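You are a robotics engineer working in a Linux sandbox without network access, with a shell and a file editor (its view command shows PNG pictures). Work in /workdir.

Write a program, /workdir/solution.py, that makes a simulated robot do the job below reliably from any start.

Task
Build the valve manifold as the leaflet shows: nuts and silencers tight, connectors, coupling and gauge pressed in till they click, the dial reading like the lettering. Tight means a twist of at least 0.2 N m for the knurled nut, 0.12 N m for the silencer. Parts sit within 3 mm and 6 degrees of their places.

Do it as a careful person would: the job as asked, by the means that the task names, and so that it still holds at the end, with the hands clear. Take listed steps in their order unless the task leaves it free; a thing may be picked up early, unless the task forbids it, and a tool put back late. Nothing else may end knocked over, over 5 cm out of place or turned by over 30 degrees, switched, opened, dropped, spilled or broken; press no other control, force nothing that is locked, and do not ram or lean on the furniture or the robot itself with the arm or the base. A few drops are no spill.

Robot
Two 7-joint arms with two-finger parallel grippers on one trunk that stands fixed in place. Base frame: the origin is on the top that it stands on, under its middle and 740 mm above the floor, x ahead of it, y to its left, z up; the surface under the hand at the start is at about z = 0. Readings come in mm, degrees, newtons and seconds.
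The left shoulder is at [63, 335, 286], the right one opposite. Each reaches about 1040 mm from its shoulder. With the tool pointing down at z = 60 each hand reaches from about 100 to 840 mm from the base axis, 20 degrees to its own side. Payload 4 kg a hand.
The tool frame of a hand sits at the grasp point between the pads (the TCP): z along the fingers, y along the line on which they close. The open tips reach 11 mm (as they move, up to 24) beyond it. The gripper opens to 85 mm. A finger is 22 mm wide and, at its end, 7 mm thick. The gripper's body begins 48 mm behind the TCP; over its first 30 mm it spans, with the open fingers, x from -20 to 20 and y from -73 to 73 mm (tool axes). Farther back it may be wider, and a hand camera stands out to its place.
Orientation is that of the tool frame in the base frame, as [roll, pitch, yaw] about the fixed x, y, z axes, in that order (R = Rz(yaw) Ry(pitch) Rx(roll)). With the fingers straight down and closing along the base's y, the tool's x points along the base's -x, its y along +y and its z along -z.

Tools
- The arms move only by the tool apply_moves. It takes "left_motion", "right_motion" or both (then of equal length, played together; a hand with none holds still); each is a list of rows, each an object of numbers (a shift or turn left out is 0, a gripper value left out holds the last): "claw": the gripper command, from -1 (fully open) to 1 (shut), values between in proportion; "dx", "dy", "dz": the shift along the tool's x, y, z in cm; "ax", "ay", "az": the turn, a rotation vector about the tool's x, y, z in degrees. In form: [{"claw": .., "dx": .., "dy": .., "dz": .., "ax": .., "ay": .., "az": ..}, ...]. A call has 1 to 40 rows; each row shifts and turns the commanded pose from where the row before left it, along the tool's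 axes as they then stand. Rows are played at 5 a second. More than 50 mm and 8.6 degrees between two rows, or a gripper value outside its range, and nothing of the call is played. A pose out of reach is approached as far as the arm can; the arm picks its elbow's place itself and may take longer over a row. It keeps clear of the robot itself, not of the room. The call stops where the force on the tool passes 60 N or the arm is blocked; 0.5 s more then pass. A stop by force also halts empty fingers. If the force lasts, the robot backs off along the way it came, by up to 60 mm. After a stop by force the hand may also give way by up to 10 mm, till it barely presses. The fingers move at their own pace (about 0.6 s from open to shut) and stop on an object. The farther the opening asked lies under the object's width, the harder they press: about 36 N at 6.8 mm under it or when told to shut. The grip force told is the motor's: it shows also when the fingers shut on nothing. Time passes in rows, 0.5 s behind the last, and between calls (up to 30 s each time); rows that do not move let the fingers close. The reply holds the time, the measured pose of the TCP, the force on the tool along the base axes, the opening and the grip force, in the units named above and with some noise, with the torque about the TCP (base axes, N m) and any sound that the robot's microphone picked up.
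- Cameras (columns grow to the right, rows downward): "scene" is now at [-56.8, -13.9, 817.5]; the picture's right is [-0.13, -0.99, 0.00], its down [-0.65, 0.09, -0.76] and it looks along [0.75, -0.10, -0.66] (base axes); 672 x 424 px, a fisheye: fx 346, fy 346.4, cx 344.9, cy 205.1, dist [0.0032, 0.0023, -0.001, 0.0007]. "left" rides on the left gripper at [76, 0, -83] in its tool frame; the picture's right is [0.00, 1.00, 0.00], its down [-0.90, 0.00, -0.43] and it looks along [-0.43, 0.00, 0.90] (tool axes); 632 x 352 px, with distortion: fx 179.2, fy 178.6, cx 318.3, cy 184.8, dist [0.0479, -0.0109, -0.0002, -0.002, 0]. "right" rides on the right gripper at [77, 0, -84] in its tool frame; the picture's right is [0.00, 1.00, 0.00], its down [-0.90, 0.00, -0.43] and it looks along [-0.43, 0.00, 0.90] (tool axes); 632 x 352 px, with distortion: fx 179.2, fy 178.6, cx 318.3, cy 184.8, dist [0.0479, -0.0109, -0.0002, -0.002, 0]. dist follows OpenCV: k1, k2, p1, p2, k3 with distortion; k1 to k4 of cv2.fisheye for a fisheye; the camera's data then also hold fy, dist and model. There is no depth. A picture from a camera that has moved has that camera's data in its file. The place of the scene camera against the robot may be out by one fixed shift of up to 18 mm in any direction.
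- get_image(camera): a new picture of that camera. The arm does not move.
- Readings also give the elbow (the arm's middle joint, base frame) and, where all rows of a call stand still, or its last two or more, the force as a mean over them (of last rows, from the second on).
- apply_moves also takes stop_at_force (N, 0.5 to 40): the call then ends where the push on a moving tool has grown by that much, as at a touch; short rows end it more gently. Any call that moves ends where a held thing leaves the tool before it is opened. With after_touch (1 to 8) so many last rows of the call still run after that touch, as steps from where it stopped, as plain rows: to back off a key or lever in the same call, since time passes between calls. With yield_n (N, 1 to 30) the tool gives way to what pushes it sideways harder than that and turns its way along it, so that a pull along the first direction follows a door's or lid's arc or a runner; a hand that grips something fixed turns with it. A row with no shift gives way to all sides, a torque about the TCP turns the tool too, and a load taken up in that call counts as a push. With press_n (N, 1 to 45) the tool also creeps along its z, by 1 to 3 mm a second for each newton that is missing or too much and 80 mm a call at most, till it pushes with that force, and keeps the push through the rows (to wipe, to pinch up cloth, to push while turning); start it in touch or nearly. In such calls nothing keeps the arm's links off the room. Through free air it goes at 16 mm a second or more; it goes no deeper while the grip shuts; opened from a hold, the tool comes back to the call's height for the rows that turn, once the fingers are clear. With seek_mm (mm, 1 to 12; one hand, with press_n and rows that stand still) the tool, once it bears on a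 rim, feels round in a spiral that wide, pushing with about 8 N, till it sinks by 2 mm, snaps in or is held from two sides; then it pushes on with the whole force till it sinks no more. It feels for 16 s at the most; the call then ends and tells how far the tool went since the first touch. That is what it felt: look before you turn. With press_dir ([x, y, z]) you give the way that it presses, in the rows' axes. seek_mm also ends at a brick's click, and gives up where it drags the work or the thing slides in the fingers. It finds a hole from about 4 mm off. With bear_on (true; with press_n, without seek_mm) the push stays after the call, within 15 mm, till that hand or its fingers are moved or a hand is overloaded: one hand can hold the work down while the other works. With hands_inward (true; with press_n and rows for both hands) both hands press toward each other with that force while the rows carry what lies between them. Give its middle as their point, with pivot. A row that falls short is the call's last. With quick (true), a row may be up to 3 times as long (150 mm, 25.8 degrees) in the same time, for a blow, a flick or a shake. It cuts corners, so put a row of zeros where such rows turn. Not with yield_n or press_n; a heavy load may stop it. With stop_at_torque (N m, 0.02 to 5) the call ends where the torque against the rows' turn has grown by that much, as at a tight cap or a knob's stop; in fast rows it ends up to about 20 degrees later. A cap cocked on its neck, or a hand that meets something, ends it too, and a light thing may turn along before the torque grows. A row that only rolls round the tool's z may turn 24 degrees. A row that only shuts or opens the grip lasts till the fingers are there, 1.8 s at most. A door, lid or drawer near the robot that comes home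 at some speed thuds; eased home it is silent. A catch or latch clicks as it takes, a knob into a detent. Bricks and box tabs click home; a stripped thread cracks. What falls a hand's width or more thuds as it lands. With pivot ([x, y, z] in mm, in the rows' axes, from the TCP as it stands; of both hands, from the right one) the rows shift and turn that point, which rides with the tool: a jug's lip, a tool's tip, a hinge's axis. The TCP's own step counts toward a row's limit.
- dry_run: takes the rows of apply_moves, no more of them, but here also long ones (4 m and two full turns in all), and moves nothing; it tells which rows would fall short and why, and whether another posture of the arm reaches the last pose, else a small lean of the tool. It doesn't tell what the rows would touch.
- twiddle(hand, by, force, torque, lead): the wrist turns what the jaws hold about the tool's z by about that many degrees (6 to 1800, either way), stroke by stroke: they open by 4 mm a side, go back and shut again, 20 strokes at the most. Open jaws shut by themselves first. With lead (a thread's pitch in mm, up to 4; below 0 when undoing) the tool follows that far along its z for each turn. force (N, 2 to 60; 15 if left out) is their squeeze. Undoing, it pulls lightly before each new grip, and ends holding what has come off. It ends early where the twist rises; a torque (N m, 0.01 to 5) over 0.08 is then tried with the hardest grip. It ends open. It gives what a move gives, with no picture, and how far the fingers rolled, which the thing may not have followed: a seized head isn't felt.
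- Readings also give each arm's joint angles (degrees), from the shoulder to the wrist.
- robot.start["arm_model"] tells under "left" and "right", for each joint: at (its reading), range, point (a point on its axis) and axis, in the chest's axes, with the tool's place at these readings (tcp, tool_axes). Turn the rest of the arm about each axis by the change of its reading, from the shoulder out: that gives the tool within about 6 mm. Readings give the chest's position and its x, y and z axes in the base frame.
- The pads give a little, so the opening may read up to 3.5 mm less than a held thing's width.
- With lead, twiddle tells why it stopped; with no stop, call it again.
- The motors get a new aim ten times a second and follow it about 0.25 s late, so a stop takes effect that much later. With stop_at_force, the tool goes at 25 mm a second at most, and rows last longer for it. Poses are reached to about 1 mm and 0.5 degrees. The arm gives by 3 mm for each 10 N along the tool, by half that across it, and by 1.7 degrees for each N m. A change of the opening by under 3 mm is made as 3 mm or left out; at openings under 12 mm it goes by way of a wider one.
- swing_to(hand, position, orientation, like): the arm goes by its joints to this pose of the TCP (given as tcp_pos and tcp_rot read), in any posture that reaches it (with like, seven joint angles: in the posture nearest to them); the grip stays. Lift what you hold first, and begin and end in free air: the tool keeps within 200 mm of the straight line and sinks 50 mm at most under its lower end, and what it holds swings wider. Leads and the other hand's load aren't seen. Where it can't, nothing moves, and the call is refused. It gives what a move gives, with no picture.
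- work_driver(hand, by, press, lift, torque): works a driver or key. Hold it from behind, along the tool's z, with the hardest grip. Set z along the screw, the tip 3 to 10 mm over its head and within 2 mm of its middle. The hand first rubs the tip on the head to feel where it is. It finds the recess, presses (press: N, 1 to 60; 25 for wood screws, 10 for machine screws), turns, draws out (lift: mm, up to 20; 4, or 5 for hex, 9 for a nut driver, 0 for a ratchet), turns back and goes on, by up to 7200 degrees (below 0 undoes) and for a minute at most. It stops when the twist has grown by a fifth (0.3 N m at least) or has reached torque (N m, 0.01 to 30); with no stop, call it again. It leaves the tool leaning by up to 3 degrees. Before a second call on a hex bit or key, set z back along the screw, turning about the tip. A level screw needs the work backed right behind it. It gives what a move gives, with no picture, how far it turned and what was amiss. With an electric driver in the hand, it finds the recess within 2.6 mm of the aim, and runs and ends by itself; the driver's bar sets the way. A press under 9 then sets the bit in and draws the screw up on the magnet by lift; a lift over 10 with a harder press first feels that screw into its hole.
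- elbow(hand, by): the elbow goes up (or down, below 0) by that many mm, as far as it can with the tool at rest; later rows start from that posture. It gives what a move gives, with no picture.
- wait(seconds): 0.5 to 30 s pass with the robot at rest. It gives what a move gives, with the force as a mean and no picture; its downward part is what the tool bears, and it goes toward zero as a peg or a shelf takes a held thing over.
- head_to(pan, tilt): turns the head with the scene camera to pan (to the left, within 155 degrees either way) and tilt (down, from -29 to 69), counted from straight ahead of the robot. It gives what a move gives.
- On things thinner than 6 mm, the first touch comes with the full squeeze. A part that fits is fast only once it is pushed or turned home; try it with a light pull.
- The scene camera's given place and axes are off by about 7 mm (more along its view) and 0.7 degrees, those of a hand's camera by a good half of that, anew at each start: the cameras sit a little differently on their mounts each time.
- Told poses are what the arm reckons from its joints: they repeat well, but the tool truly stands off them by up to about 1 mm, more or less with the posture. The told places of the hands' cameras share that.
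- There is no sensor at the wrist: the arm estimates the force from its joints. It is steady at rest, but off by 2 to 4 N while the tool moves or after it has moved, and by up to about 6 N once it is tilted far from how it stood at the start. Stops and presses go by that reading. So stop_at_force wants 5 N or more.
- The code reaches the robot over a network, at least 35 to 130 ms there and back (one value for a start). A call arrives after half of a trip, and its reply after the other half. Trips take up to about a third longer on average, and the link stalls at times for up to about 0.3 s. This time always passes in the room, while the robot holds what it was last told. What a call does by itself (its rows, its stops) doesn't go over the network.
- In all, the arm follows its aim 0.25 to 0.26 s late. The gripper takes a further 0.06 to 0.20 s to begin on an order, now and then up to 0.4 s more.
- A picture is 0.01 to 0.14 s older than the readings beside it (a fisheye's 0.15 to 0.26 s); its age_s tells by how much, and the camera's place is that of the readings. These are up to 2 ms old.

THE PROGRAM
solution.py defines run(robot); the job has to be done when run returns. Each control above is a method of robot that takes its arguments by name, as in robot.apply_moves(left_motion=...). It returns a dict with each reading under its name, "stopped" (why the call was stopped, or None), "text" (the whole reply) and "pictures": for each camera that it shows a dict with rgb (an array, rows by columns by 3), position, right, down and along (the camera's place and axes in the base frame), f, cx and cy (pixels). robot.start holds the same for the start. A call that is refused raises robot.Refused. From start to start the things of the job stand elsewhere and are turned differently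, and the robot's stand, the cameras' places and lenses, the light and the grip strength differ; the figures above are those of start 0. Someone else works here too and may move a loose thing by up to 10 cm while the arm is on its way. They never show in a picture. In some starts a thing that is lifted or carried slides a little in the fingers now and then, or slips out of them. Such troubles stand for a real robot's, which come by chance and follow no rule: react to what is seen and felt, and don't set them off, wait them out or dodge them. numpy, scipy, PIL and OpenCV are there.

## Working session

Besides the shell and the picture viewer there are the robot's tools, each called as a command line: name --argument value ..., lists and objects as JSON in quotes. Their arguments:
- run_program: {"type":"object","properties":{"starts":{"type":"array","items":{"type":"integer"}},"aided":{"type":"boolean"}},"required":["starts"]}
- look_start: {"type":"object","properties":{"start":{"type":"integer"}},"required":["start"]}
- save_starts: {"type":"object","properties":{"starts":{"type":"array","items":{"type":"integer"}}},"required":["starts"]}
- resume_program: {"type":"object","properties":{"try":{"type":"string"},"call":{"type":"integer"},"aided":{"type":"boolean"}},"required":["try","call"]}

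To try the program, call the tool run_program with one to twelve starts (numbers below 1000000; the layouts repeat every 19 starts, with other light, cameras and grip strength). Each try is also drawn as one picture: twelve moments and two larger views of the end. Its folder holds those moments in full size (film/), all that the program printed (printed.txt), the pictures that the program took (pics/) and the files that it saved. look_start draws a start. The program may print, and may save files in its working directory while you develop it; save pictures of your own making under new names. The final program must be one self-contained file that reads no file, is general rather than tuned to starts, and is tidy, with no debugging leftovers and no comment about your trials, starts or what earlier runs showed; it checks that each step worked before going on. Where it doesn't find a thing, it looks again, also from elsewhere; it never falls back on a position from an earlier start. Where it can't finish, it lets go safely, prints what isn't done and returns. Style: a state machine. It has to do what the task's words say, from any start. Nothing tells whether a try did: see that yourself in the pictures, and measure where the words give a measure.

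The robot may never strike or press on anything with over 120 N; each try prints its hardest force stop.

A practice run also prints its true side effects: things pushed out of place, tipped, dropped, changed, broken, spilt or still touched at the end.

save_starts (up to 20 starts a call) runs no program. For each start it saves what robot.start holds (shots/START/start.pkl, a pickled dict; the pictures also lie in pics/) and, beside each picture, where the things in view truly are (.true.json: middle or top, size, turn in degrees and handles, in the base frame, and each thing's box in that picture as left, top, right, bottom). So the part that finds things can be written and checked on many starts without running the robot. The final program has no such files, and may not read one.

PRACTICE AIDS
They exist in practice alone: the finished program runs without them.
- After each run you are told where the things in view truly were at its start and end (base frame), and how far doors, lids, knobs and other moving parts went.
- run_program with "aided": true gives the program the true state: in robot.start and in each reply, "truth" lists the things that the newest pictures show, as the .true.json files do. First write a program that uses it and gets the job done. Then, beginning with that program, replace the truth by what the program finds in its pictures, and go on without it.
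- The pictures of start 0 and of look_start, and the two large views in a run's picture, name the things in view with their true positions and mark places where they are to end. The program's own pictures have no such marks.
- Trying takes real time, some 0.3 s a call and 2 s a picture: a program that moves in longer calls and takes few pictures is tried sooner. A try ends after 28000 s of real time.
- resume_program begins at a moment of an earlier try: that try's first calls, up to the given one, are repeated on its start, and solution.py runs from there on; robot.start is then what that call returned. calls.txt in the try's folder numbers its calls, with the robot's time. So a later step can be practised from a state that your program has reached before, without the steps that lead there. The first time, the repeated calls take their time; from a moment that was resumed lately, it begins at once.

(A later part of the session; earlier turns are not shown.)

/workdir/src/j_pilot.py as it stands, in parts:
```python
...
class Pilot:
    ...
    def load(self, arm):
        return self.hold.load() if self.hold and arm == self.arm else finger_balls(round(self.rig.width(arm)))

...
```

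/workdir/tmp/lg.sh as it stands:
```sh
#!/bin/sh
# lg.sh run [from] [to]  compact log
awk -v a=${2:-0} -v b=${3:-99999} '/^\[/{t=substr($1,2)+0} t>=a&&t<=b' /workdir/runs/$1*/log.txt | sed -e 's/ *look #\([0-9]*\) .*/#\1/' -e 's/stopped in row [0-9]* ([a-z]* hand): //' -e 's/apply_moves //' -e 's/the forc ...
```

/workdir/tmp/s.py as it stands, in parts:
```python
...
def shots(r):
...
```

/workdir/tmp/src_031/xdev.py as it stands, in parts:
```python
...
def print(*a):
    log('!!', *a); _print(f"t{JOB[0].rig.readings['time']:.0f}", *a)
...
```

```bash
cd /workdir; cat src/l_job.py
```

```text
# ---------------------------------------------------------------------------
# The job: a state machine in which every state returns the next one
# ---------------------------------------------------------------------------

CLEAR_POSES = {'left': moved(down(20), (130, 540, 360)), 'right': moved(down(180), (270, -260, 360))}
EFFORT_PER_SEAT, SECONDS_ALLOWED = 50, 10000


def roll_rows(degrees):
    count = math.ceil(abs(degrees) / STROKE_STEP)
    return [{'az': degrees / count} for _ in range(count)]


class Job:
    def __init__(self, robot):
        self.rig, self.bench = Rig(robot), Bench()
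        self.pilot = Pilot(self.rig, self.bench)
        self.scout = Scout(self.pilot)
        self.effort, self.attempts, self.views = collections.Counter(), 0, []
        self.kind = self.part = self.move = self.landing = None
        self.is_surveyed = self.is_checked = False

    def run(self):
        state = self.survey
        while state:
            try:
                state = state()
            except Exception as trouble:
                print(f'Setback in {state.__name__}: {trouble}')
                self.effort[self.kind] += 1
                state = None if state == self.finish else self.recover
        for kind in KINDS:
            if self.bench.open_seats(kind):
                print(f'Not done: {len(self.bench.open_seats(kind))} x {kind.name}')

    @property
    def arm(self):
        return self.pilot.arm

    def excess(self):
        """How far the effort spent on the present step has passed what it may take."""
        return self.effort[self.kind] - (EFFORT_PER_SEAT * len(self.kind.seats) if self.kind else 3)

    # Getting to know the bench

    def survey(self):
        """Takes the arms out of the picture and finds the fixtures with the head's camera."""
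        rig, bench = self.rig, self.bench
        for arm, T in CLEAR_POSES.items():
            rig.move(arm, moved(rig.aims[arm], (370 - rig.aims[arm][2, 3]) * UP))
            rig.swing(arm, T, joints_for(arm, T))
        bench.places = {}
        bench.parts = [Part(kind, pocket, pocket.local)
                       for kind in (SEALS, BODIES, COILS, NUTS) for pocket in kind.pockets]
        bench.seek_wall(self.scout.overview((LEAFLET, VALVE_TRAY, PLATE, FITTING_TRAY), 7. * self.effort[None]))
        return self.inspect

    def inspect(self):
        """Takes a closer look at the fixtures and finds the fittings."""
        bench, pilot = self.bench, self.pilot
        work = np.array([bench.places[fixture][:3, 3] for fixture in (PLATE, FITTING_TRAY)])
        views = self.scout.use(min(ARMS, key=lambda arm: np.linalg.norm(work - SHOULDERS[arm], axis=1).max()))
        self.scout.find_again(FITTING_TRAY)
        for corner in ((-70, -110, 0), (-70, 110, 0), (70, 110, 0), (70, -110, 0)):
            views += filter(None, [pilot.look_at(carry(bench.places[FITTING_TRAY], corner), 300)])
        either_way = [bench.places[FITTING_TRAY] @ turn(2, yaw) for yaw in (0, 180)]
        bench.seek_fixture(FITTING_TRAY, views[-4:], either_way, 12, 4)
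        for fixture in (LEAFLET, VALVE_TRAY):
            before = bench.places[fixture]
            if bench.seek_fixture(fixture, views, [before @ turn(2, a) for a in range(-6, 7, 3)], 60, 6) < FAIR_MATCH:
                bench.places[fixture] = before
            elif fixture is LEAFLET:
                bench.places[WALL] = bench.places[LEAFLET] @ inverse(before) @ bench.places[WALL]
        bench.adjust(views)
        self.scout.take_stock(views, bench.places[FITTING_TRAY][:3, 3], 260)
        pilot.margin, self.is_surveyed = WORK_MARGIN, True
        return self.choose

    def search(self):
        """Looks for a missing part; if in vain, once more with the spots that had been given up."""
        if self.scout.search(self.kind, self.bench.open_seats(self.kind)):
            return self.choose
        visits, self.bench.visits = self.bench.visits, []
        return self.search if visits else self.finish

    def examine(self):
        self.scout.locate(self.part)
        return self.choose

    def look_again(self):
        """No move has been found: what is known of the plate, the parts and those in their way may be wrong."""
        self.effort[self.kind] += 5
        self.pilot.refused.clear()
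        self.scout.find_again(PLATE)
        parts = [part for part in self.bench.parts if not part.is_home and (part.kind is self.kind or not part.place)]
        for part in sorted(parts, key=lambda part: part.kind is self.kind):
            self.scout.locate(part)
        return self.choose

    # Deciding

    def choose(self):
        """Picks the leaflet's next step, a part for it and a move for that part."""
        bench = self.bench
        kind = next((kind for kind in KINDS if bench.open_seats(kind)), None)
        if kind is None:
            return self.finish if self.is_checked else self.check_all
        self.kind, self.move, self.attempts = kind, None, 0
        self.effort[kind] += 1
        if self.excess() > 0 or self.rig.readings['time'] > SECONDS_ALLOWED:
            return self.finish
        parts = [part for part in bench.parts if part.kind is kind and not part.is_home]
        if kind in bench.missing() and (bench.last_seen is not None or not parts):
            return self.search
        for part in [part for part in parts if not part.is_examined][:1]:
            self.part = part
            return self.examine
        seats, stages = bench.open_seats(kind), STAGES
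        for part in [part for part in parts if part.place in seats][:1]:
            parts, seats = [part], [part.place]
            stages = [Planner.in_place] if kind.thread or kind.clicks else STAGES
        planners = {part: Planner(bench, self.pilot.spaces(part), kind, seats) for part in parts}
        for stage in itertools.takewhile(lambda _: not self.move, stages):
            for part, planner in planners.items():
                source = part.place or Place(None, part.local), bench.pose(part)
                move = planner.best(stage, [source], self.move.cost if self.move else np.inf)
                if move:
                    self.part, self.move = part, move
        if not self.move:
            return self.search if kind in bench.missing() else self.look_again
        take = self.move.take
        bench.correct(self.part, moved(take.pose, (bench.pose(self.part) - take.pose)[2, 3] * UP)
                      if take is self.move.put else take.pose)
        self.head_for(self.move.put)
        return self.approach

    def head_for(self, put):
        self.move.put, self.landing = put, inverse(self.bench.pose(put.place)) @ put.pose

    def goal(self):
        """The tool's pose with the held part where it is to be let go."""
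        return self.bench.pose(self.move.put.place) @ self.landing @ self.pilot.hold.tool

    def height(self):
        return (self.pilot.tool - self.goal())[2, 3]

    # Taking a part

    def approach(self):
        """Brings the open hand over the part, and makes sure of where that lies."""
        pilot, part, take = self.pilot, self.part, self.move.take
        self.scout.use(self.move.arm)
        self.rig.grip(self.arm, take.opening)
        pilot.go(take.empty.top, take.empty.joints)
        self.views = []
        if self.sight_part():
            pilot.way_out = [take.empty.top]
            pilot.straight(self.bench.pose(part) @ inverse(take.pose) @ take.empty.bend)
            if self.sight_part():
                return self.grasp if take.opening else self.drag
            pilot.withdraw()
        return self.choose

    def sight_part(self):
        """Fits the part and its fixture anew; tells whether the planned grasp still suits."""
        bench, part, kind, take = self.bench, self.part, self.kind, self.move.take
        self.views.append(self.pilot.look())
        if part.base and not self.scout.track(part.base, self.views):
            self.pilot.withdraw()
            self.scout.find_again(part.base)
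            return False
        T = bench.pose(part)
        spot = self.scout.spot(kind, T, self.views, part)
        if spot.views:
            sighting = spot.judge(T, on_level(2.5, 4) if part.place or kind.rests_at(T) else anyhow(1.2, 2))
            if not part.place and (sighting.match < .6 or gap(sighting.pose, T)[0] > 2.5):
                sighting = spot.identify(sighting)
            elif part.place and not part.place.depth and sighting.match < .7:
                nudged = [spot.judge(T @ pose(5 * side), on_level(2.5, 4)) for side in SIDES[:4]]
                sighting = max([sighting] + [s for s in nudged if s.match > sighting.match + .1], key=lambda s: s.merit)
            if not sighting.is_sure:
                part.is_examined = False
                return False
            T = self.scout.right_way_up(part, sighting.pose, self.views[-1])
            if kind is GAUGES and self.move.put.place in kind.seats and take is not self.move.put:
                T = T @ turn(2, dial_turn(spot.views, [T] * len(spot.views)) or 0.)
            bench.correct(part, T)
        return np.linalg.norm((T - take.pose)[:2, 3]) < 3 and gap(T, take.pose)[1] < 6

    def grasp(self):
        pilot, part, take = self.pilot, self.part, self.move.take
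        aim, direction = self.bench.pose(part) @ take.hold.tool, take.empty.direction
        goal = pilot.true_to(aim)
        pilot.straight(moved(goal, 40 * direction))
        pilot.way_out.insert(0, moved(goal, 45 * direction))
        short = pilot.feel(goal)
        if short > 3.5 and not self.rig.readings['stopped']:
            pilot.refused.append((self.arm, take.tool))
            raise Setback(f'the arm does not get to the {self.kind.name}')
        if short < 3.5 and self.rig.readings['stopped']:
            pilot.straight(moved(pilot.tool, 2 * direction), settle=True)
        if short > 3.5 or abs(self.rig.grip(self.arm, 0) - take.hold.width) > 3:
            self.rig.grip(self.arm, take.opening)
            self.distrust(take.hold, 12)
            part.is_examined = False
            raise Setback(f'the fingers have missed the {self.kind.name}')
        x, _, z = offset(aim, pilot.tool)[:3]
        pilot.hold, self.rig.sounds = take.hold.at(take.hold.tool @ shift(x, 0, z)), ''
        self.bench.parts.remove(part)
        self.bench.visits.clear()
        if take is self.move.put:
            return self.tighten if self.kind.thread else self.press
        return self.lift

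    def distrust(self, failed, cost):
        for hold in holds_of(self.kind):
            hold.cost += cost * (hold.width == failed.width and abs(hold.lean - failed.lean) < 8)

    def lift(self):
        pilot, take = self.pilot, self.move.take
        pilot.way_out = [moved(pilot.tool, (take.loaded.bend - take.tool)[:3, 3]), take.loaded.top]
        pilot.straight(pilot.way_out[0], 5., stop_at_force=20)
        pilot.withdraw()
        return self.carry

    def drag(self):
        pilot, part, take, put = self.pilot, self.part, self.move.take, self.move.put
        pilot.way_out.insert(0, pilot.tool)
        pilot.feel(moved(self.bench.pose(part) @ take.hold.tool, -4 * take.empty.direction), 5.)
        self.rig.aims[self.arm] = pilot.tool
        pilot.press(self.rig.rows_to(self.arm, moved(pilot.tool, (put.tool - take.tool)[:3, 3]), 3.), 7.)
        pilot.way_out = [put.empty.bend, put.empty.top]
        self.bench.correct(part, blend(take.pose, put.pose, .7))
        part.is_examined = False
        pilot.withdraw()
        return self.choose

    # Putting it down

    def carry(self):
        put = self.move.put
        self.pilot.go(put.loaded.top, put.loaded.joints)
        self.views = []
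        return self.insert if self.sight_goal() else self.rethink

    def sight_goal(self):
        """Fits the held part and the fixture anew; tells whether the planned stance still suits.

        A part that can't be made out against what is behind it is taken to sit as it last did, after a second look.
        """
        pilot, put = self.pilot, self.move.put
        self.views.append(pilot.look())
        held = self.scout.measure_hold(self.views[-1], self.move.take)
        if self.has_slipped():
            raise Setback(f'the {self.kind.name} has slipped out')
        if held is None and len(self.views) == 1 and self.attempts < 2:
            return False
        tool = self.views[-1].tools[self.arm]
        held = inverse(pilot.hold.tool) if held is None else held
        held = inverse(tool) @ self.scout.right_way_up(self.part, tool @ held, self.views[-1])
        if self.kind is GAUGES and put.place in GAUGES.seats:
            skew = dial_turn(self.views, [view.tools[self.arm] @ held for view in self.views])
            if skew is None:
                return False
            held = held @ turn(2, skew)
        pilot.hold = pilot.hold.at(inverse(held))
        if put.place.base and not self.scout.track(put.place.base, self.views):
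            pilot.withdraw()
            self.scout.find_again(put.place.base)
            return False
        distance, angle = gap(self.goal(), put.tool)
        return distance < 3.5 and angle < 5

    def has_slipped(self):
        return self.rig.width(self.arm) < self.pilot.hold.width / 2

    def rethink(self):
        """Finds a stance for the part as it is held now; after some attempts, no longer at a seat."""
        self.attempts += 1
        self.effort[self.kind] += .5
        seats = [seat for seat in self.kind.seats if self.bench.is_free(seat)]
        seats *= self.move.put.place in self.kind.seats and self.attempts < 5
        planner = Planner(self.bench, {self.arm: self.pilot.space(self.arm)}, self.kind, seats)
        put = planner.place_for(self.arm, self.pilot.hold, self.attempts < 7)
        if put is None or self.attempts > 9:
            return self.let_go
        self.head_for(put)
        return self.carry

    def insert(self):
        """Lines the part up over its place and lowers it until it touches."""
        pilot, put, kind = self.pilot, self.move.put, self.kind
        direction, on_seat = put.loaded.direction, put.place in kind.seats
        over = (put.place.depth + 7 if put.place.depth else 30) * direction
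        pilot.way_out = [put.loaded.top]
        pilot.straight(moved(self.goal(), over), 10.)
        if not self.sight_goal():
            pilot.withdraw()
            return self.rethink
        goal = pilot.true_to(self.goal())
        pilot.straight(moved(goal, over - 2 * direction))
        pilot.way_out.insert(0, moved(goal, over))
        pilot.feel(moved(goal, -2 * direction))
        if self.has_slipped():
            raise Setback(f'the {kind.name} has slipped out')
        if on_seat and kind.clicks:
            return self.press
        highest = kind.thread.height + 2.5 if on_seat and kind.thread else 4.
        if put.place.depth and self.height() > highest:
            pilot.press([STILL] * 3, 10., seek_mm=4)
            if self.height() > highest:
                return self.back_off
        self.part.is_examined = self.height() < highest + 1.5
        is_straight = put.hold.is_straight and pilot.hold.is_straight
        return self.tighten if on_seat and kind.thread and is_straight else self.release

    def back_off(self):
        """The part hasn't gone in; if it won't come out either, it stays."""
        self.attempts += 1
        self.rig.move(self.arm, moved(self.pilot.tool, 1.5 * UP), settle=True)
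        clear = moved(self.pilot.tool, (self.move.put.place.depth + 7) * UP)
        if not self.rig.move(self.arm, clear, 3., stop_at_force=12):
            self.pilot.feel(self.goal())
            self.part.is_fast = self.kind.clicks
            return self.release
        self.pilot.way_out = [self.move.put.loaded.top]
        self.pilot.withdraw()
        return self.rethink

    def press(self):
        """Feels for the hole if need be, and presses the part in until it clicks."""
        if self.height() > 3.5:
            self.pilot.press([STILL] * 3, 28., seek_mm=4)
        for force in (30., 40.):
            if not self.has_clicked() and self.height() < 4:
                self.pilot.press([STILL] * 5, force)
        self.part.is_fast = self.has_clicked()
        return self.release if self.part.is_fast else self.back_off

    def has_clicked(self):
        return any(word in self.rig.sounds for word in ('snap', 'click'))

    def tighten(self):
        """Runs the part down in long strokes, then turns it until the twist has risen to the torque."""
        rig, arm, thread, part = self.rig, self.arm, self.kind.thread, self.part
        (low, high), width, start = self.move.put.arc, self.pilot.hold.width, rig.aims[self.arm]
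        height, full = self.height(), 360 * thread.height / thread.lead
        part.turned = max(part.turned, full - 360 * (height + .7) / thread.lead)
        roll, turned, part.is_fast = 0., 0., False
        while not part.is_fast and turned < full + 720:
            if part.turned < full - 400:
                by = min(high - roll, full - 380 - part.turned)
                reply = rig.play(arm, [{'claw': claw(width - 3)}] + roll_rows(by) + [STILL])
                rig.aims[arm] = rig.aims[arm] @ turn(2, by)
                if reply['stopped'] or abs(rig.width(arm) - width) > 3.5:
                    break
                rig.grip(arm, width + 8)
            else:
                by = min(high - roll, 90.)
                reply = rig.call('twiddle', hand=arm, by=by, force=15, lead=thread.lead, torque=thread.torque)
                rig.aims[arm], part.is_fast = self.pilot.tool, 'rose to the torque' in (reply['stopped'] or '')
                if reply['stopped']:
                    break
            turned, part.turned = turned + by, part.turned + by
            lower = start @ shift(z=min(thread.lead * turned / 360, max(height - .5, 0.))) @ turn(2, roll + by)
            rig.play(arm, rig.rows_to(arm, lower, 5.) + roll_rows(low - roll - by))
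            rig.aims[arm], roll = lower @ turn(2, low - roll - by), low
        return self.release

    def release(self):
        pilot, part, put = self.pilot, self.part, self.move.put
        self.rig.grip(self.arm, put.opening)
        self.bench.add(part, self.bench.pose(put.place) @ pose(R=self.landing[:3, :3]), put.place.base and put.place)
        pilot.hold, pilot.way_out = None, [put.empty.top]
        pilot.straight(moved(pilot.tool, 45 * put.empty.direction), 10.)
        self.views = [pilot.look()]
        pilot.withdraw()
        part.seatings += put.place in self.kind.seats
        return self.verify if part.place else self.choose

    def verify(self):
        """Sees whether the part stands right in its place; if in doubt, from two more sides."""
        bench, part, kind = self.bench, self.part, self.kind
        is_done = part.place in kind.seats and (part.is_fast or not (kind.thread or kind.clicks))
        for attempt in range(2):
            if attempt:
                self.views = self.pilot.look_round([carry(bench.pose(part), kind.shape.middle)] * 2, 200)
            self.scout.track(part.base, self.views)
            sighting = self.scout.standing(kind, part.place, bench.pose(part), self.views, part)
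            is_right = sighting and (not is_done or (sighting.pose - bench.pose(part))[2, 3] < 2.5)
            if is_right:
                break
        if not sighting:
            bench.lose(part)
        elif is_done and (is_right or part.seatings > 2):
            if not is_right:
                print(f'In doubt: a {kind.name} does not look right after {part.seatings} attempts')
            if kind is GAUGES:
                self.read_dial(sighting.pose)
            part.is_home = True
            self.pilot.refused.clear()
        else:
            bench.correct(part, sighting.pose)
        return self.choose

    def read_dial(self, T):
        """A gauge that has clicked in can't be turned any more; a crooked dial can only be reported."""
        upright = pose(T[:3, 3], self.bench.pose(self.part.place)[:3, :3])
        skew = dial_turn(self.views, [upright] * len(self.views))
        if skew is not None and abs(skew) > 6:
            print(f'Not done: the dial is turned by {skew:.0f} degrees')

    # Troubles, and the end

    def recover(self):
        """Gets the hand into free air again."""
        pilot = self.pilot
        self.rig.aims[self.arm] = pilot.tool
        if pilot.hold and self.has_slipped():
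            pilot.hold, self.bench.last_seen = None, pilot.tool[:3, 3]
            self.distrust(self.move.take.hold, 3)
        if self.excess() > 6:
            return self.finish
        pilot.withdraw()
        if not self.is_surveyed:
            return self.survey if self.excess() <= 0 else self.finish
        return self.rethink if pilot.hold else self.choose

    def let_go(self):
        """Lowers a part for which there is no stance onto the table, as it is held."""
        pilot = self.pilot
        planner = Planner(self.bench, {self.arm: pilot.space(self.arm)}, self.kind, [])
        for spot, roll in itertools.product(planner.open_spots(self.arm), ROLLS):
            over = pose(spot + pilot.tool[2, 3] * UP, (roll @ pilot.tool)[:3, :3])
            joints = pilot.space(self.arm).postures([over, moved(over, (45 - over[2, 3]) * UP)], 0.)
            if joints:
                pilot.go(over, joints[0])
                break
        pilot.way_out = [pilot.tool]
        pilot.feel(moved(pilot.tool, -pilot.tool[2, 3] * UP))
        self.rig.grip(self.arm, pilot.hold.width + 14)
        pilot.hold, self.bench.last_seen = None, pilot.tool[:3, 3]
        pilot.withdraw()
        return self.choose

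    def check_all(self):
        """A last look at the whole manifold; a part that is no longer in its place is looked at closely."""
        self.is_checked = True
        bench = self.bench
        views = self.pilot.look_round([carry(bench.places[PLATE], (x, 0, 60)) for x in (-60, 60, 0)], 230)
        if views and self.scout.track(PLATE, views):
            for part in [part for part in bench.parts if part.kind.thread or part.kind.clicks]:
                if not self.scout.standing(part.kind, part.place, bench.pose(part), views, part):
                    self.kind, self.part, self.views, part.is_home = part.kind, part, views, False
                    self.verify()
        return self.choose

    def finish(self):
        if self.pilot.hold:
            self.let_go()
        self.pilot.withdraw()
        for arm in (self.arm, other(self.arm)):
            self.pilot.park(arm)


def run(robot):
    Job(robot).run()
```

```bash
cd /workdir; W=2000 tmp/lg.sh 032_start204 1615 1625 | cut -c1-2000; echo; W=200 tmp/lg.sh 032_start204 0 1500 | grep -E "Setback|INJECT|verify|add " | cut -c1-220 | tail -40
```

```text
[1616s insert|#145| hold [0.4 0.1 0.1 -0.3 0.2 0 ] TRUE[0.2 -0.7 -0.3] tilt 180/0| feel short2.3 miss[0.2 -0.3] h0.1
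[1620s tighten| c797 twiddle  z110.1 w39.2 | c799 twiddle  z110.2 w38.1 | c801 twiddle  z109.3 w38.1 | c803 twiddle  z110.1 w38.1 | c805 twiddle  z109.6 w38.1 | c807 twiddle  z110.4 w38.1 | c809 twiddle  z109.2 w38.1 | c811 twiddle  z110.8 w38.1 | c813 twiddle  z110.0 w38.1 | c815 twiddle  z109.3 w38.1 | c817 twiddle  z109.8 w38.1 | c819 twiddle  z110.4 w38.1 | c821 twiddle  z109.8 w38.1 | c823 twiddle  z110.3 w38.1 | c825 twiddle  z109.1 w38.1 | c827 twiddle  z110.3 w38.1 | c829 twiddle  z109.5 w38.1 | c831 twiddle  z109.7 w38.1 | c833 twiddle  z110.2 w38.1 | c835 twiddle  z110.0 w38.1 | c837 twiddle  z109.0 w38.1 | c839 twiddle  z110.2 w38.1 | c841 twiddle  z109.7 w38.1 | c843 twiddle  z110.0 w38.1 | c845 twiddle  z109.6 w38.1 | c847 twiddle  z110.1 w38.1 | c849 twiddle  z109.4 w38.1 | c851 twiddle  z109.9 w38.1 | c853 twiddle  z109.8 w38.1 | c855 twiddle  z109.8 w38.1 | c857 twiddle  z110.1 w38.1 | c859 twiddle  z109.4 w38.1 | c861 twiddle  z110.4 w38.1 | c863 twiddle  z110.1 w38.1 

[282s verify| standing silencer c2.1 m0.80 [0.1 0.1 -0.1 0.3 -0.1 0 ]| -> HOME
[305s lift| c133 {} z148.0 w35.2 heard:thud | grip 0.0|!! Setback in carry: INJECTED drop of silencer at [349.5 -381.8 148. ]
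[326s examine|#23|#24| identify silencer c2.3 m0.88 M3.49 p[311.8 -403.8 35.3] yaw-27.8 tilt102.0| add silencer p[311.8 -403.8 35.3] yaw-27.8 tilt102.0 loose
[372s examine|#27|#28| identify silencer c2.6 m0.92 M3.78 p[310.7 -411.6 35.3] yaw-29.8 tilt102.0| add silencer p[310.7 -411.6 35.3] yaw-29.8 tilt102.0 loose
[412s examine|#31|#32| identify silencer c2.6 m0.94 M3.83 p[322. -423.6 35.8] yaw-14.1 tilt102.3| add silencer p[322. -423.6 35.8] yaw-14.1 tilt102.3 loose
[480s release| add silencer p[146.5 -40. 13.3] yaw-90.0 tilt102.0 loose|#37
[563s release| add silencer p[346.1 -405. 21.9] yaw-167.3 tilt0.0 placed|#46
[567s verify| standing silencer c1.8 m0.68 [-0.1 -0.1 0.2 -0.1 -0.1 0. ]| -> standing
[724s release| add silencer p[229.7 -129.6 28. ] yaw71.0 tilt0.0 placed|#51
[730s verify| standing silencer c1.9 m0.83 [0.1 -0.1 0 -0.3 -0.1 0. ]| -> HOME
[754s lift| c332 {} z144.8 w53.6 heard:thud | grip 0.0|!! Setback in carry: INJECTED drop of seal plate at [292.8 1.5 144.7]
[763s search|#54|#55| identify seal plate c2.7 m0.99 M5.00 p[296.4 -7.7 4. ] yaw-65.5 tilt180.0| add seal plate p[296.4 -7.7 4. ] yaw-65.5 tilt180.0 loose
[774s examine|#56|#57| identify seal plate c2.7 m0.94 M4.76 p[296.5 -7.5 0 ] yaw114.4 tilt0.0| add seal plate p[296.5 -7.5 0 ] yaw114.4 tilt0.0 loose
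[827s release| add seal plate p[331.6 -172.8 28. ] yaw-19.1 tilt0.0 placed|#62
[832s verify| standing seal plate c2.0 m0.94 [0 -0.3 -0.3 0. -0.3 0.1]| -> HOME
[870s release| add seal plate p[386.6 -192. 28.1] yaw-19.2 tilt0.0 placed|#67
[874s verify| standing seal plate c1.9 m0.94 [-0.4 -0.5 -0.7 0. -0.3 -0.5]| -> HOME
[924s release| add seal plate p[277.2 -154. 28.1] yaw-19.2 tilt0.0 placed|#72
[928s verify| standing seal plate c1.7 m0.95 [-0.6 -0.2 0.5 0.1 0.3 0.2]| -> HOME
[959s lift| c440 {} z149.3 w64.3 heard:thud | grip 0.0|!! Setback in carry: INJECTED drop of valve body at [311.6 24. 149.3]
[967s search|#75|#76| identify valve body c1.7 m0.87 M2.69 p[320.5 -39.6 25.9] yaw100.7 tilt169.0| add valve body p[320.5 -39.6 25.9] yaw100.7 tilt169.0 loose
[978s examine|#77|#78| identify valve body c1.8 m0.86 M2.85 p[320.4 -39.5 25.9] yaw101.2 tilt169.0| add valve body p[320.4 -39.5 25.9] yaw101.2 tilt169.0 loose| faith30| faith53
[1032s release| add valve body p[331.6 -172.8 32.1] yaw-19.1 tilt0.0 placed|#83
[1036s verify| standing valve body c1.1 m0.81 [0.5 0. -0.5 -0.1 0.5 -0.2]| -> HOME
[1104s release| add valve body p[276.6 -154.2 32.1] yaw-19.1 tilt0.0 placed|#89
[1109s verify| standing valve body c2.2 m0.99 [-0.3 -0.2 -0.6 -0.2 -0.2 0.4]| -> HOME
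[1167s release| add valve body p[160. -37.8 25.9] yaw180.0 tilt169.0 loose|#94
[1231s carry|!! Setback in carry: there is no free way
[1246s release| add valve body p[345.8 -55. 16. ] yaw0.0 tilt90.0 loose|#99
[1292s release| add valve body p[300.1 122.2 22.2] yaw-94.8 tilt0.0 placed|#104
[1297s verify| refit parts m0.84 d[1.3 -0.5 0.8]| standing valve body c1.2 m0.91 [0.3 -0.1 -0.4 0. 0.2 0 ]| -> standing
[1335s release| add valve body p[385.6 -192.3 32.1] yaw-18.8 tilt0.0 placed|#109
[1339s verify| standing valve body c1.7 m0.98 [-0.1 -0.1 -2.3 0.1 -0.6 0.2]| -> HOME
[1355s lift| c633 {} z149.8 w0.0 stop:the held thing left the tool; the comman |!! Setback in lift: the held thing left the tool; the commanded pose is now the measured one
[1360s search|#112|#113| identify coil c0.2 m0.52 M0.67 p[397. 65. 42.] yaw177.5 tilt90.1| identify coil c-0.2 m0.88 M0.61 p[398.2 48.1 22.2] yaw-97.5 tilt0.5| add coil p[398.2 48.1 22.2] yaw-97.5 til
[1370s examine|#114|#115| identify coil c1.0 m0.92 M1.90 p[398.3 48.6 21.8] yaw-97.0 tilt0.3| add coil p[402.4 49.8 23.8] yaw-95.0 tilt1.0 placed
[1424s release| add coil p[385.8 -192.5 54.1] yaw-18.8 tilt0.0 placed|#120
[1428s verify| refit plate m0.74 d[0.2 0.1 0.1]| standing coil c2.0 m0.88 [-0.3 -0.6 -1.2 -0.2 -0.3 -0.2]| -> HOME
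[1463s release| add coil p[330.9 -173.5 54.1] yaw-18.8 tilt0.0 placed|#125
[1467s verify| standing coil c2.0 m0.85 [-0.1 -0.5 -1.2 -0.1 -0.2 -0.4]| -> HOME
```

```bash
cd /workdir; ls runs/032_start204; grep -n "twiddle" runs/032_start204/calls.txt | head -40 | cut -c1-250; grep -n "NUTS = \|Thread" -A2 src/g_kinds.py | head -40
```

```text
calls.txt
film
film.png
log.txt
pics
printed.txt
shots.pkl
solution.py
107:107 243.4 s twiddle
109:109 253.2 s twiddle
111:111 263.0 s twiddle
113:113 277.2 s twiddle
306:306 690.7 s twiddle
308:308 700.5 s twiddle
310:310 710.4 s twiddle
312:312 724.4 s twiddle
797:797 1627.5 s twiddle
799:799 1637.4 s twiddle
801:801 1647.2 s twiddle
803:803 1657.0 s twiddle
805:805 1666.8 s twiddle
807:807 1676.7 s twiddle
809:809 1686.5 s twiddle
811:811 1696.3 s twiddle
813:813 1706.1 s twiddle
815:815 1716.0 s twiddle
817:817 1725.8 s twiddle
819:819 1735.7 s twiddle
821:821 1745.5 s twiddle
823:823 1755.3 s twiddle
825:825 1765.3 s twiddle
827:827 1775.3 s twiddle
829:829 1784.9 s twiddle
831:831 1794.9 s twiddle
833:833 1804.8 s twiddle
835:835 1814.6 s twiddle
837:837 1824.8 s twiddle
839:839 1834.6 s twiddle
841:841 1844.5 s twiddle
843:843 1854.5 s twiddle
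845:845 1864.3 s twiddle
847:847 1874.2 s twiddle
849:849 1883.7 s twiddle
851:851 1893.6 s twiddle
853:853 1903.4 s twiddle
855:855 1913.4 s twiddle
857:857 1923.5 s twiddle
859:859 1933.3 s twiddle
33:class Thread:
34-    """A part touches its thread at a height over its seat; it is tightened with the torque."""
35-
--
91:                 places(PLATE, (-110.7, 110.7), 30, PLATE_TOP, 8), ROLLS, Thread(6, 1.4, .2))
92-SEALS = Kind('seal plate', SEAL,
93-             [Grip(0, (-16, 16), (-18, 18), (0, 4)), Grip(1, (-13, 13), (-21, 21), (0, 4))],
--
104:NUTS = Kind('knurled nut', NUT, [Grip(0, (-12.5, 12.5), (-1, 1), (0, 13)), Grip(2, (-9, 9), (-9, 9), (0, 13))],
105-            [TOP, tipped(90)], places(FITTING_TRAY, COLUMNS, -103.3, TRAY_TOP), on_studs(85.6),
106:            either_way_up(ROLLS, 13), Thread(6.3, 1., .3))
107-CONNECTORS = Kind('connector', CONNECTOR,
108-                  [Grip(0, (-12, 12), (-11, 11), (1, 25)), Grip(1, (-5, 5), (-25.6, 12), (9, 19), 10),
```

```bash
cd /workdir; cat tmp/s.py | head -40; cat > tmp/q1.py <<'E'
import pickle,sys
for run in ('032_start204','032_start209'):
    f=open(f'runs/{run}/shots.pkl','rb')
    L=[]
    try:
        while True: L.append(pickle.load(f))
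    except EOFError: pass
    if len(L)==1: L=L[0]
    print(run,len(L),type(L[-1]), list(L[-1].keys()) if isinstance(L[-1],dict) else '')
E
python tmp/q1.py
```

```text
exec(open('/workdir/tmp/dev.py').read())
INV={v:k for k,v in NAMES.items()}; INV['wall']=WALL
def rundir(r): return glob.glob(f'/workdir/runs/{r}*')[0]
def shots(r):
    S=pickle.load(open(rundir(r)+'/shots.pkl','rb')); V=[]
    class L:
        def __len__(s): return len(S)
        def __getitem__(s,i):
            if isinstance(i,slice): return [s[k] for k in range(*i.indices(len(S)))]
            d=S[i]
            if 'v' not in d: v=mkview(d,dict(d['mounts'])); v.tag=d['tag']; v.raw=d; v.number=i; d['v']=v
            return d['v']
    return L()
def bench_of(v):
    b=Bench(); P=v.raw['bench']; b.places={INV[k]:T for k,T in P['places'].items()}
    for k,pl,local,home,*rest in P['parts']:
        kind=KINDS[k]; p=Part(kind,pl and (kind.seats if pl[0]=='seat' else kind.pockets)[pl[1]],local); p.is_home=home; b.parts.append(p)
    return b
def share(V,mounts=None):
    m=dict(mounts or V[-1].mounts)
    for v in V: v.mounts=m
    return V
def shown(v,b=None,sc=1.5,box=None,extra=(),**k):
    b=b or bench_of(v); return overlay(v,[x for x in b.bodies() if x[0] not in (WALL,)]+list(extra),sc,box,**k)
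def around(v,p,r=50):
    px=v.project(np.asarray(p)+r*CUBE*(1,1,.6)); c=v.project(np.asarray(p,float)[None])[0]; h=max(np.abs(px-c).max()*.75,20)
    a=np.clip(c-h,0,[v.columns-10,v.rows-10]).astype(int); b=np.clip(c+h,10,[v.columns,v.rows]).astype(int); return (a[0],a[1],b[0],b[1])
class FakeRig:
    def __init__(s,v): s.v=v; s.readings=v.raw; s.mounts=v.mounts
    tool=Rig.tool; joints=Rig.joints; width=Rig.width; limbs=Rig.limbs
FakeRig.is_blocked=False
def crew(v,b=None):
    p=Pilot(FakeRig(v),b or bench_of(v)); p.arm=v.camera; p.margin=18.; d=v.raw
    if d['hold']: p.hold=Hold(KINDS[d['kind']].shape,*d['hold'])
    return p,Scout(p)
def dst(s):
    t = s.tool
    return f"lean{angle_between(t[:3,2],-UP):.0f}{'^' if t[2,0]>0 else 'v'} sl{math.degrees(math.asin(abs(t[2,1]))):.0f} op{s.opening-s.hold.width:.0f} arc{s.arc} at{s.pose[:3,3].round()}"
032_start204 192 <class 'dict'> ['stopped', 'time', 'left_tcp_pos', 'left_tcp_rot', 'left_wrist_force', 'left_wrist_torque', 'left_gripper_width', 'left_grasp_force', 'left_joint angles', 'left_elbow', 'right_tcp_pos', 'right_tcp_rot', 'right_wrist_force', 'right_wrist_torque', 'right_gripper_width', 'right_grasp_force', 'right_joint angles', 'right_elbow', 'chest position', 'chest axes', 'head pan, tilt', 'truth', "left joints allow a turn about the tool's z of", "right joints allow a turn about the tool's z of", 'left_mean force', 'right_mean force', 'taken', 'stopped in row 4 (right hand)', 'fingers rolled', 'strokes', 'heard', 'stopped in row 13 (right hand)', 'stopped in row 19 (right hand)', 'stopped in row 18 (right hand)', 'stopped in row 7 (right hand)', 'the right tool went since the first touch', 'stopped in row 8 (right hand)', 'stopped in row 8 (left hand)', 'stopped in row 3 (left hand)', 'cam', 'tag', 'pic',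 'bench', 'kind', 'hold', 'mounts']
032_start209 196 <class 'dict'> ['stopped', 'time', 'left_tcp_pos', 'left_tcp_rot', 'left_wrist_force', 'left_wrist_torque', 'left_gripper_width', 'left_grasp_force', 'left_joint angles', 'left_elbow', 'right_tcp_pos', 'right_tcp_rot', 'right_wrist_force', 'right_wrist_torque', 'right_gripper_width', 'right_grasp_force', 'right_joint angles', 'right_elbow', 'chest position', 'chest axes', 'head pan, tilt', 'truth', "left joints allow a turn about the tool's z of", "right joints allow a turn about the tool's z of", 'left_mean force', 'right_mean force', 'taken', 'heard', 'stopped in row 4 (right hand)', 'fingers rolled', 'strokes', 'stopped in row 8 (right hand)', 'stopped in row 19 (right hand)', 'stopped in row 18 (right hand)', 'stopped in row 13 (right hand)', 'stopped in row 4 (left hand)', 'left hand out of reach, approached as far as the arm can', 'stopped in row 5 (left hand)', 'cam', 'tag', 'pic', 'bench', 'kind', 'hold', 'mounts']
```

View /workdir/runs/032_start204/film.png

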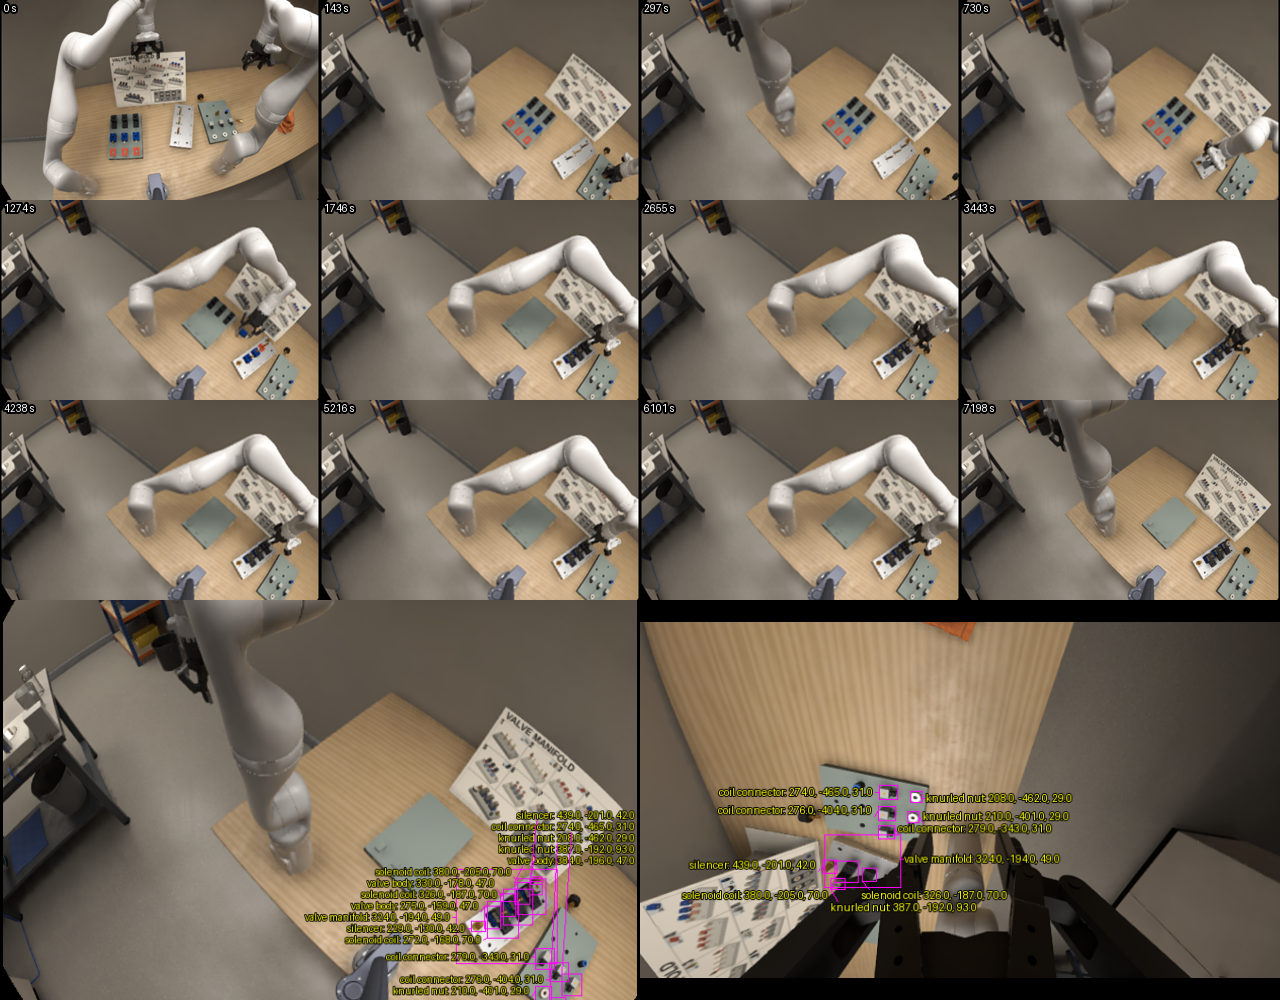

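```bash
cd /workdir; cat > tmp/q1.py <<'E'
import pickle,sys
for run,ids in (('032_start204',(143,144,145,146,147,148,149,150,160,190)),):
    L=pickle.load(open(f'runs/{run}/shots.pkl','rb'))
    for i in ids:
        d=L[i]
        print(i,d['tag'],round(d['time']),d['left_tcp_pos'],[ {k:v for k,v in t.items() if k not in('box','boxes','name')} for t in d['truth'] if 'nut' in t['name'] and abs(t.get('middle',t.get('top'))[1]+192)<40])
E
python tmp/q1.py; W=400 tmp/lg.sh 032_start209 1500 2500 | cut -c1-330 | head -50
```

```text
[1505s carry|#140| hold [0.7 0.6 0.2 0.4 -0.3 0. ] TRUE[0 -0.4 0.8] tilt 0/1
[1514s insert|#141| hold [0.5 -0.2 0.1 -0.5 0.4 0. ] TRUE[1.2 -0.4 1.1] tilt 0/0| refit plate m0.79 d[0.1 -0.1 0. ]| c755 z119.2 w26.7 stop:force | feel short9.0 miss[0.4 0.3] h7.1
[1520s tighten| c792 twiddle  z113.5 w40.9 | c794 twiddle  z113.5 w39.1 | c796 twiddle  z113.1 w37.7 | c798 twiddle  z113.4 w37.7 | c800 twiddle  z113.6 w38.3 stop:the twist at the wrist rose to the torque asked for 
[1710s release| add knurled nut p[375.2 -165.6 85.7] yaw-86.8 tilt0.0 placed|#142
[1714s verify| standing knurled nut c1.0 m0.73 [-0.2 -0.2 -0.1 0.1 -0.1 0. ]| -> HOME
[1714s choose| PLAN left c30 w25 seat | lean15^ sl0 op14 at[221. -400. 22.] | lean15^ sl0 op14 at[260. -172. 86.] cpu4
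[1714s approach|#143| part c2.1 m0.80 [-0.2 -0.9 0. 0 0. 0. ]|#144| part c2.0 m0.73 [0.2 0. 0. 0 0. -0.1]
[1728s grasp| feel short-0.2 miss[-0.1 -0.6] | grip 24.9
[1733s lift| c821 {} z147.0 w37.1 heard:thud | grip 0.0|!! Setback in carry: INJECTED drop of knurled nut at [234.5 -365.6 146.9]
[1741s recover
[1741s search|#145|#146| refit plate m0.79 d[0.8 0.5 0.1]| identify knurled nut c1.6 m0.63 M2.76 p[227.5 -384.1 29. ] yaw-14.4 tilt29.3| add knurled nut p[227.5 -384.1 29. ] yaw-14.4 tilt29.3 loose
[1755s examine|#147|#148| identify knurled nut c1.2 m0.89 M2.50 p[228.9 -387.5 21.9] yaw-0.3 tilt0.0| add knurled nut p[228.9 -387.5 21.9] yaw-0.3 tilt0.0 loose
[1773s choose| PLAN left c49 w25 seat | lean4^ sl0 op14 at[229. -387. 22.] | lean4^ sl0 op14 arc[0, 168] at[318. -168. 86.] cpu2
[1773s approach|#149| part c1.7 m0.90 [0.9 0.2 0. 0. 0. 0 ]|#150| part c1.4 m0.83 [0. -0.2 0. 0. 0. 0.1]
[1786s grasp| feel short-0.6 miss[0. 0.5] | grip 26.7
[1795s carry|#151| hold [0.1 0.3 0. 0 0.3 0. ] TRUE[0.7 0.7 -0.2] tilt 180/0
[1800s insert|#152| hold None | c861 z112.5 w26.7 stop:force | feel short2.1 miss[-0.1 -0.6] h0.3
[1805s tighten| c862 twiddle  z112.5 w40.9 | c864 twiddle  z113.6 w40.9 | c866 twiddle  z112.4 w39.7 | c868 twiddle  z113.5 w38.9 | c870 twiddle  z112.5 w38.3 | c872 twiddle  z112.9 w38.0 | c874 twiddle  z112.9 w38.3 | c876 twiddle  z113.7 w38.3 | c878 twiddle  z112.2 w38.3 | c880 twiddle  z113.2 w38.3 | c882 twiddle  z114.0 w38
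[2143s release| add knurled nut p[317.4 -169. 85.7] yaw-86.7 tilt0.0 placed|#153
[2147s verify| standing knurled nut c1.2 m0.67 [0.2 0.5 3.3 0 0.1 0. ]| -> standing
[2147s choose| PLAN left c9 w25 seat | lean0^ sl0 op14 arc[0, 168] at[317. -169. 86.] | lean0^ sl0 op14 arc[0, 168] at[317. -169. 86.] cpu2
[2147s approach|#154| refit plate m0.78 d[0.2 0. 0 ]| part c1.4 m0.92 [0.2 1.5 0 0 0. 0. ]|#155| refit plate m0.79 d[0. 0. 0.]| part c1.3 m0.77 [0. 0.2 0. 0 0 -0.1]
[2154s grasp| feel short-0.6 miss[-0.1 0.1] | grip 24.9
[2158s tighten| c945 twiddle  z115.4 w38.3 | c947 twiddle  z115.6 w38.3 | c949 twiddle  z115.1 w38.3 | c951 twiddle  z115.0 w38.3 | c953 twiddle  z113.6 w38.3 | c955 twiddle  z114.8 w38.3 | c957 twiddle  z114.4 w38.3 | c959 twiddle  z113.5 w38.3 | c961 twiddle  z113.7 w38.3 | c963 twiddle  z113.0 w38.3 | c965 twiddle  z113.9 w38
[2496s release| add knurled nut p[317.7 -169.1 85.7] yaw-86.7 tilt0.0 placed|#156
[2500s verify| standing knurled nut c1.4 m0.74 [0.2 0.4 0 0 0.1 0. ]| -> standing
[2500s choose| PLAN left c9 w25 seat | lean0^ sl0 op14 arc[0, 168] at[318. -169. 86.] | lean0^ sl0 op14 arc[0, 168] at[318. -169. 86.] cpu2
[2500s approach|#157| refit plate m0.78 d[-0.3 0 0 ]| part c1.2 m0.73 [0.2 0.6 0. 0. 0. 0.2]|#158| refit plate m0.77 d[0.2 0 0. ]| part c1.2 m0.71 [0. 0.1 0. 0. 0. 0.4]Traceback (most recent call last):
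  File "/workdir/tmp/q1.py", line 6, in <module>
    print(i,d['tag'],round(d['time']),d['left_tcp_pos'],[ {k:v for k,v in t.items() if k not in('box','boxes','name')} for t in d['truth'] if 'nut' in t['name'] and abs(t.get('middle',t.get('top'))[1]+192)<40])
                                                                                                                                                                         ~~~~~~~~~~~~~~~~~~~~~~~~~~~~^^^
TypeError: 'NoneType' object is not subscriptable
```

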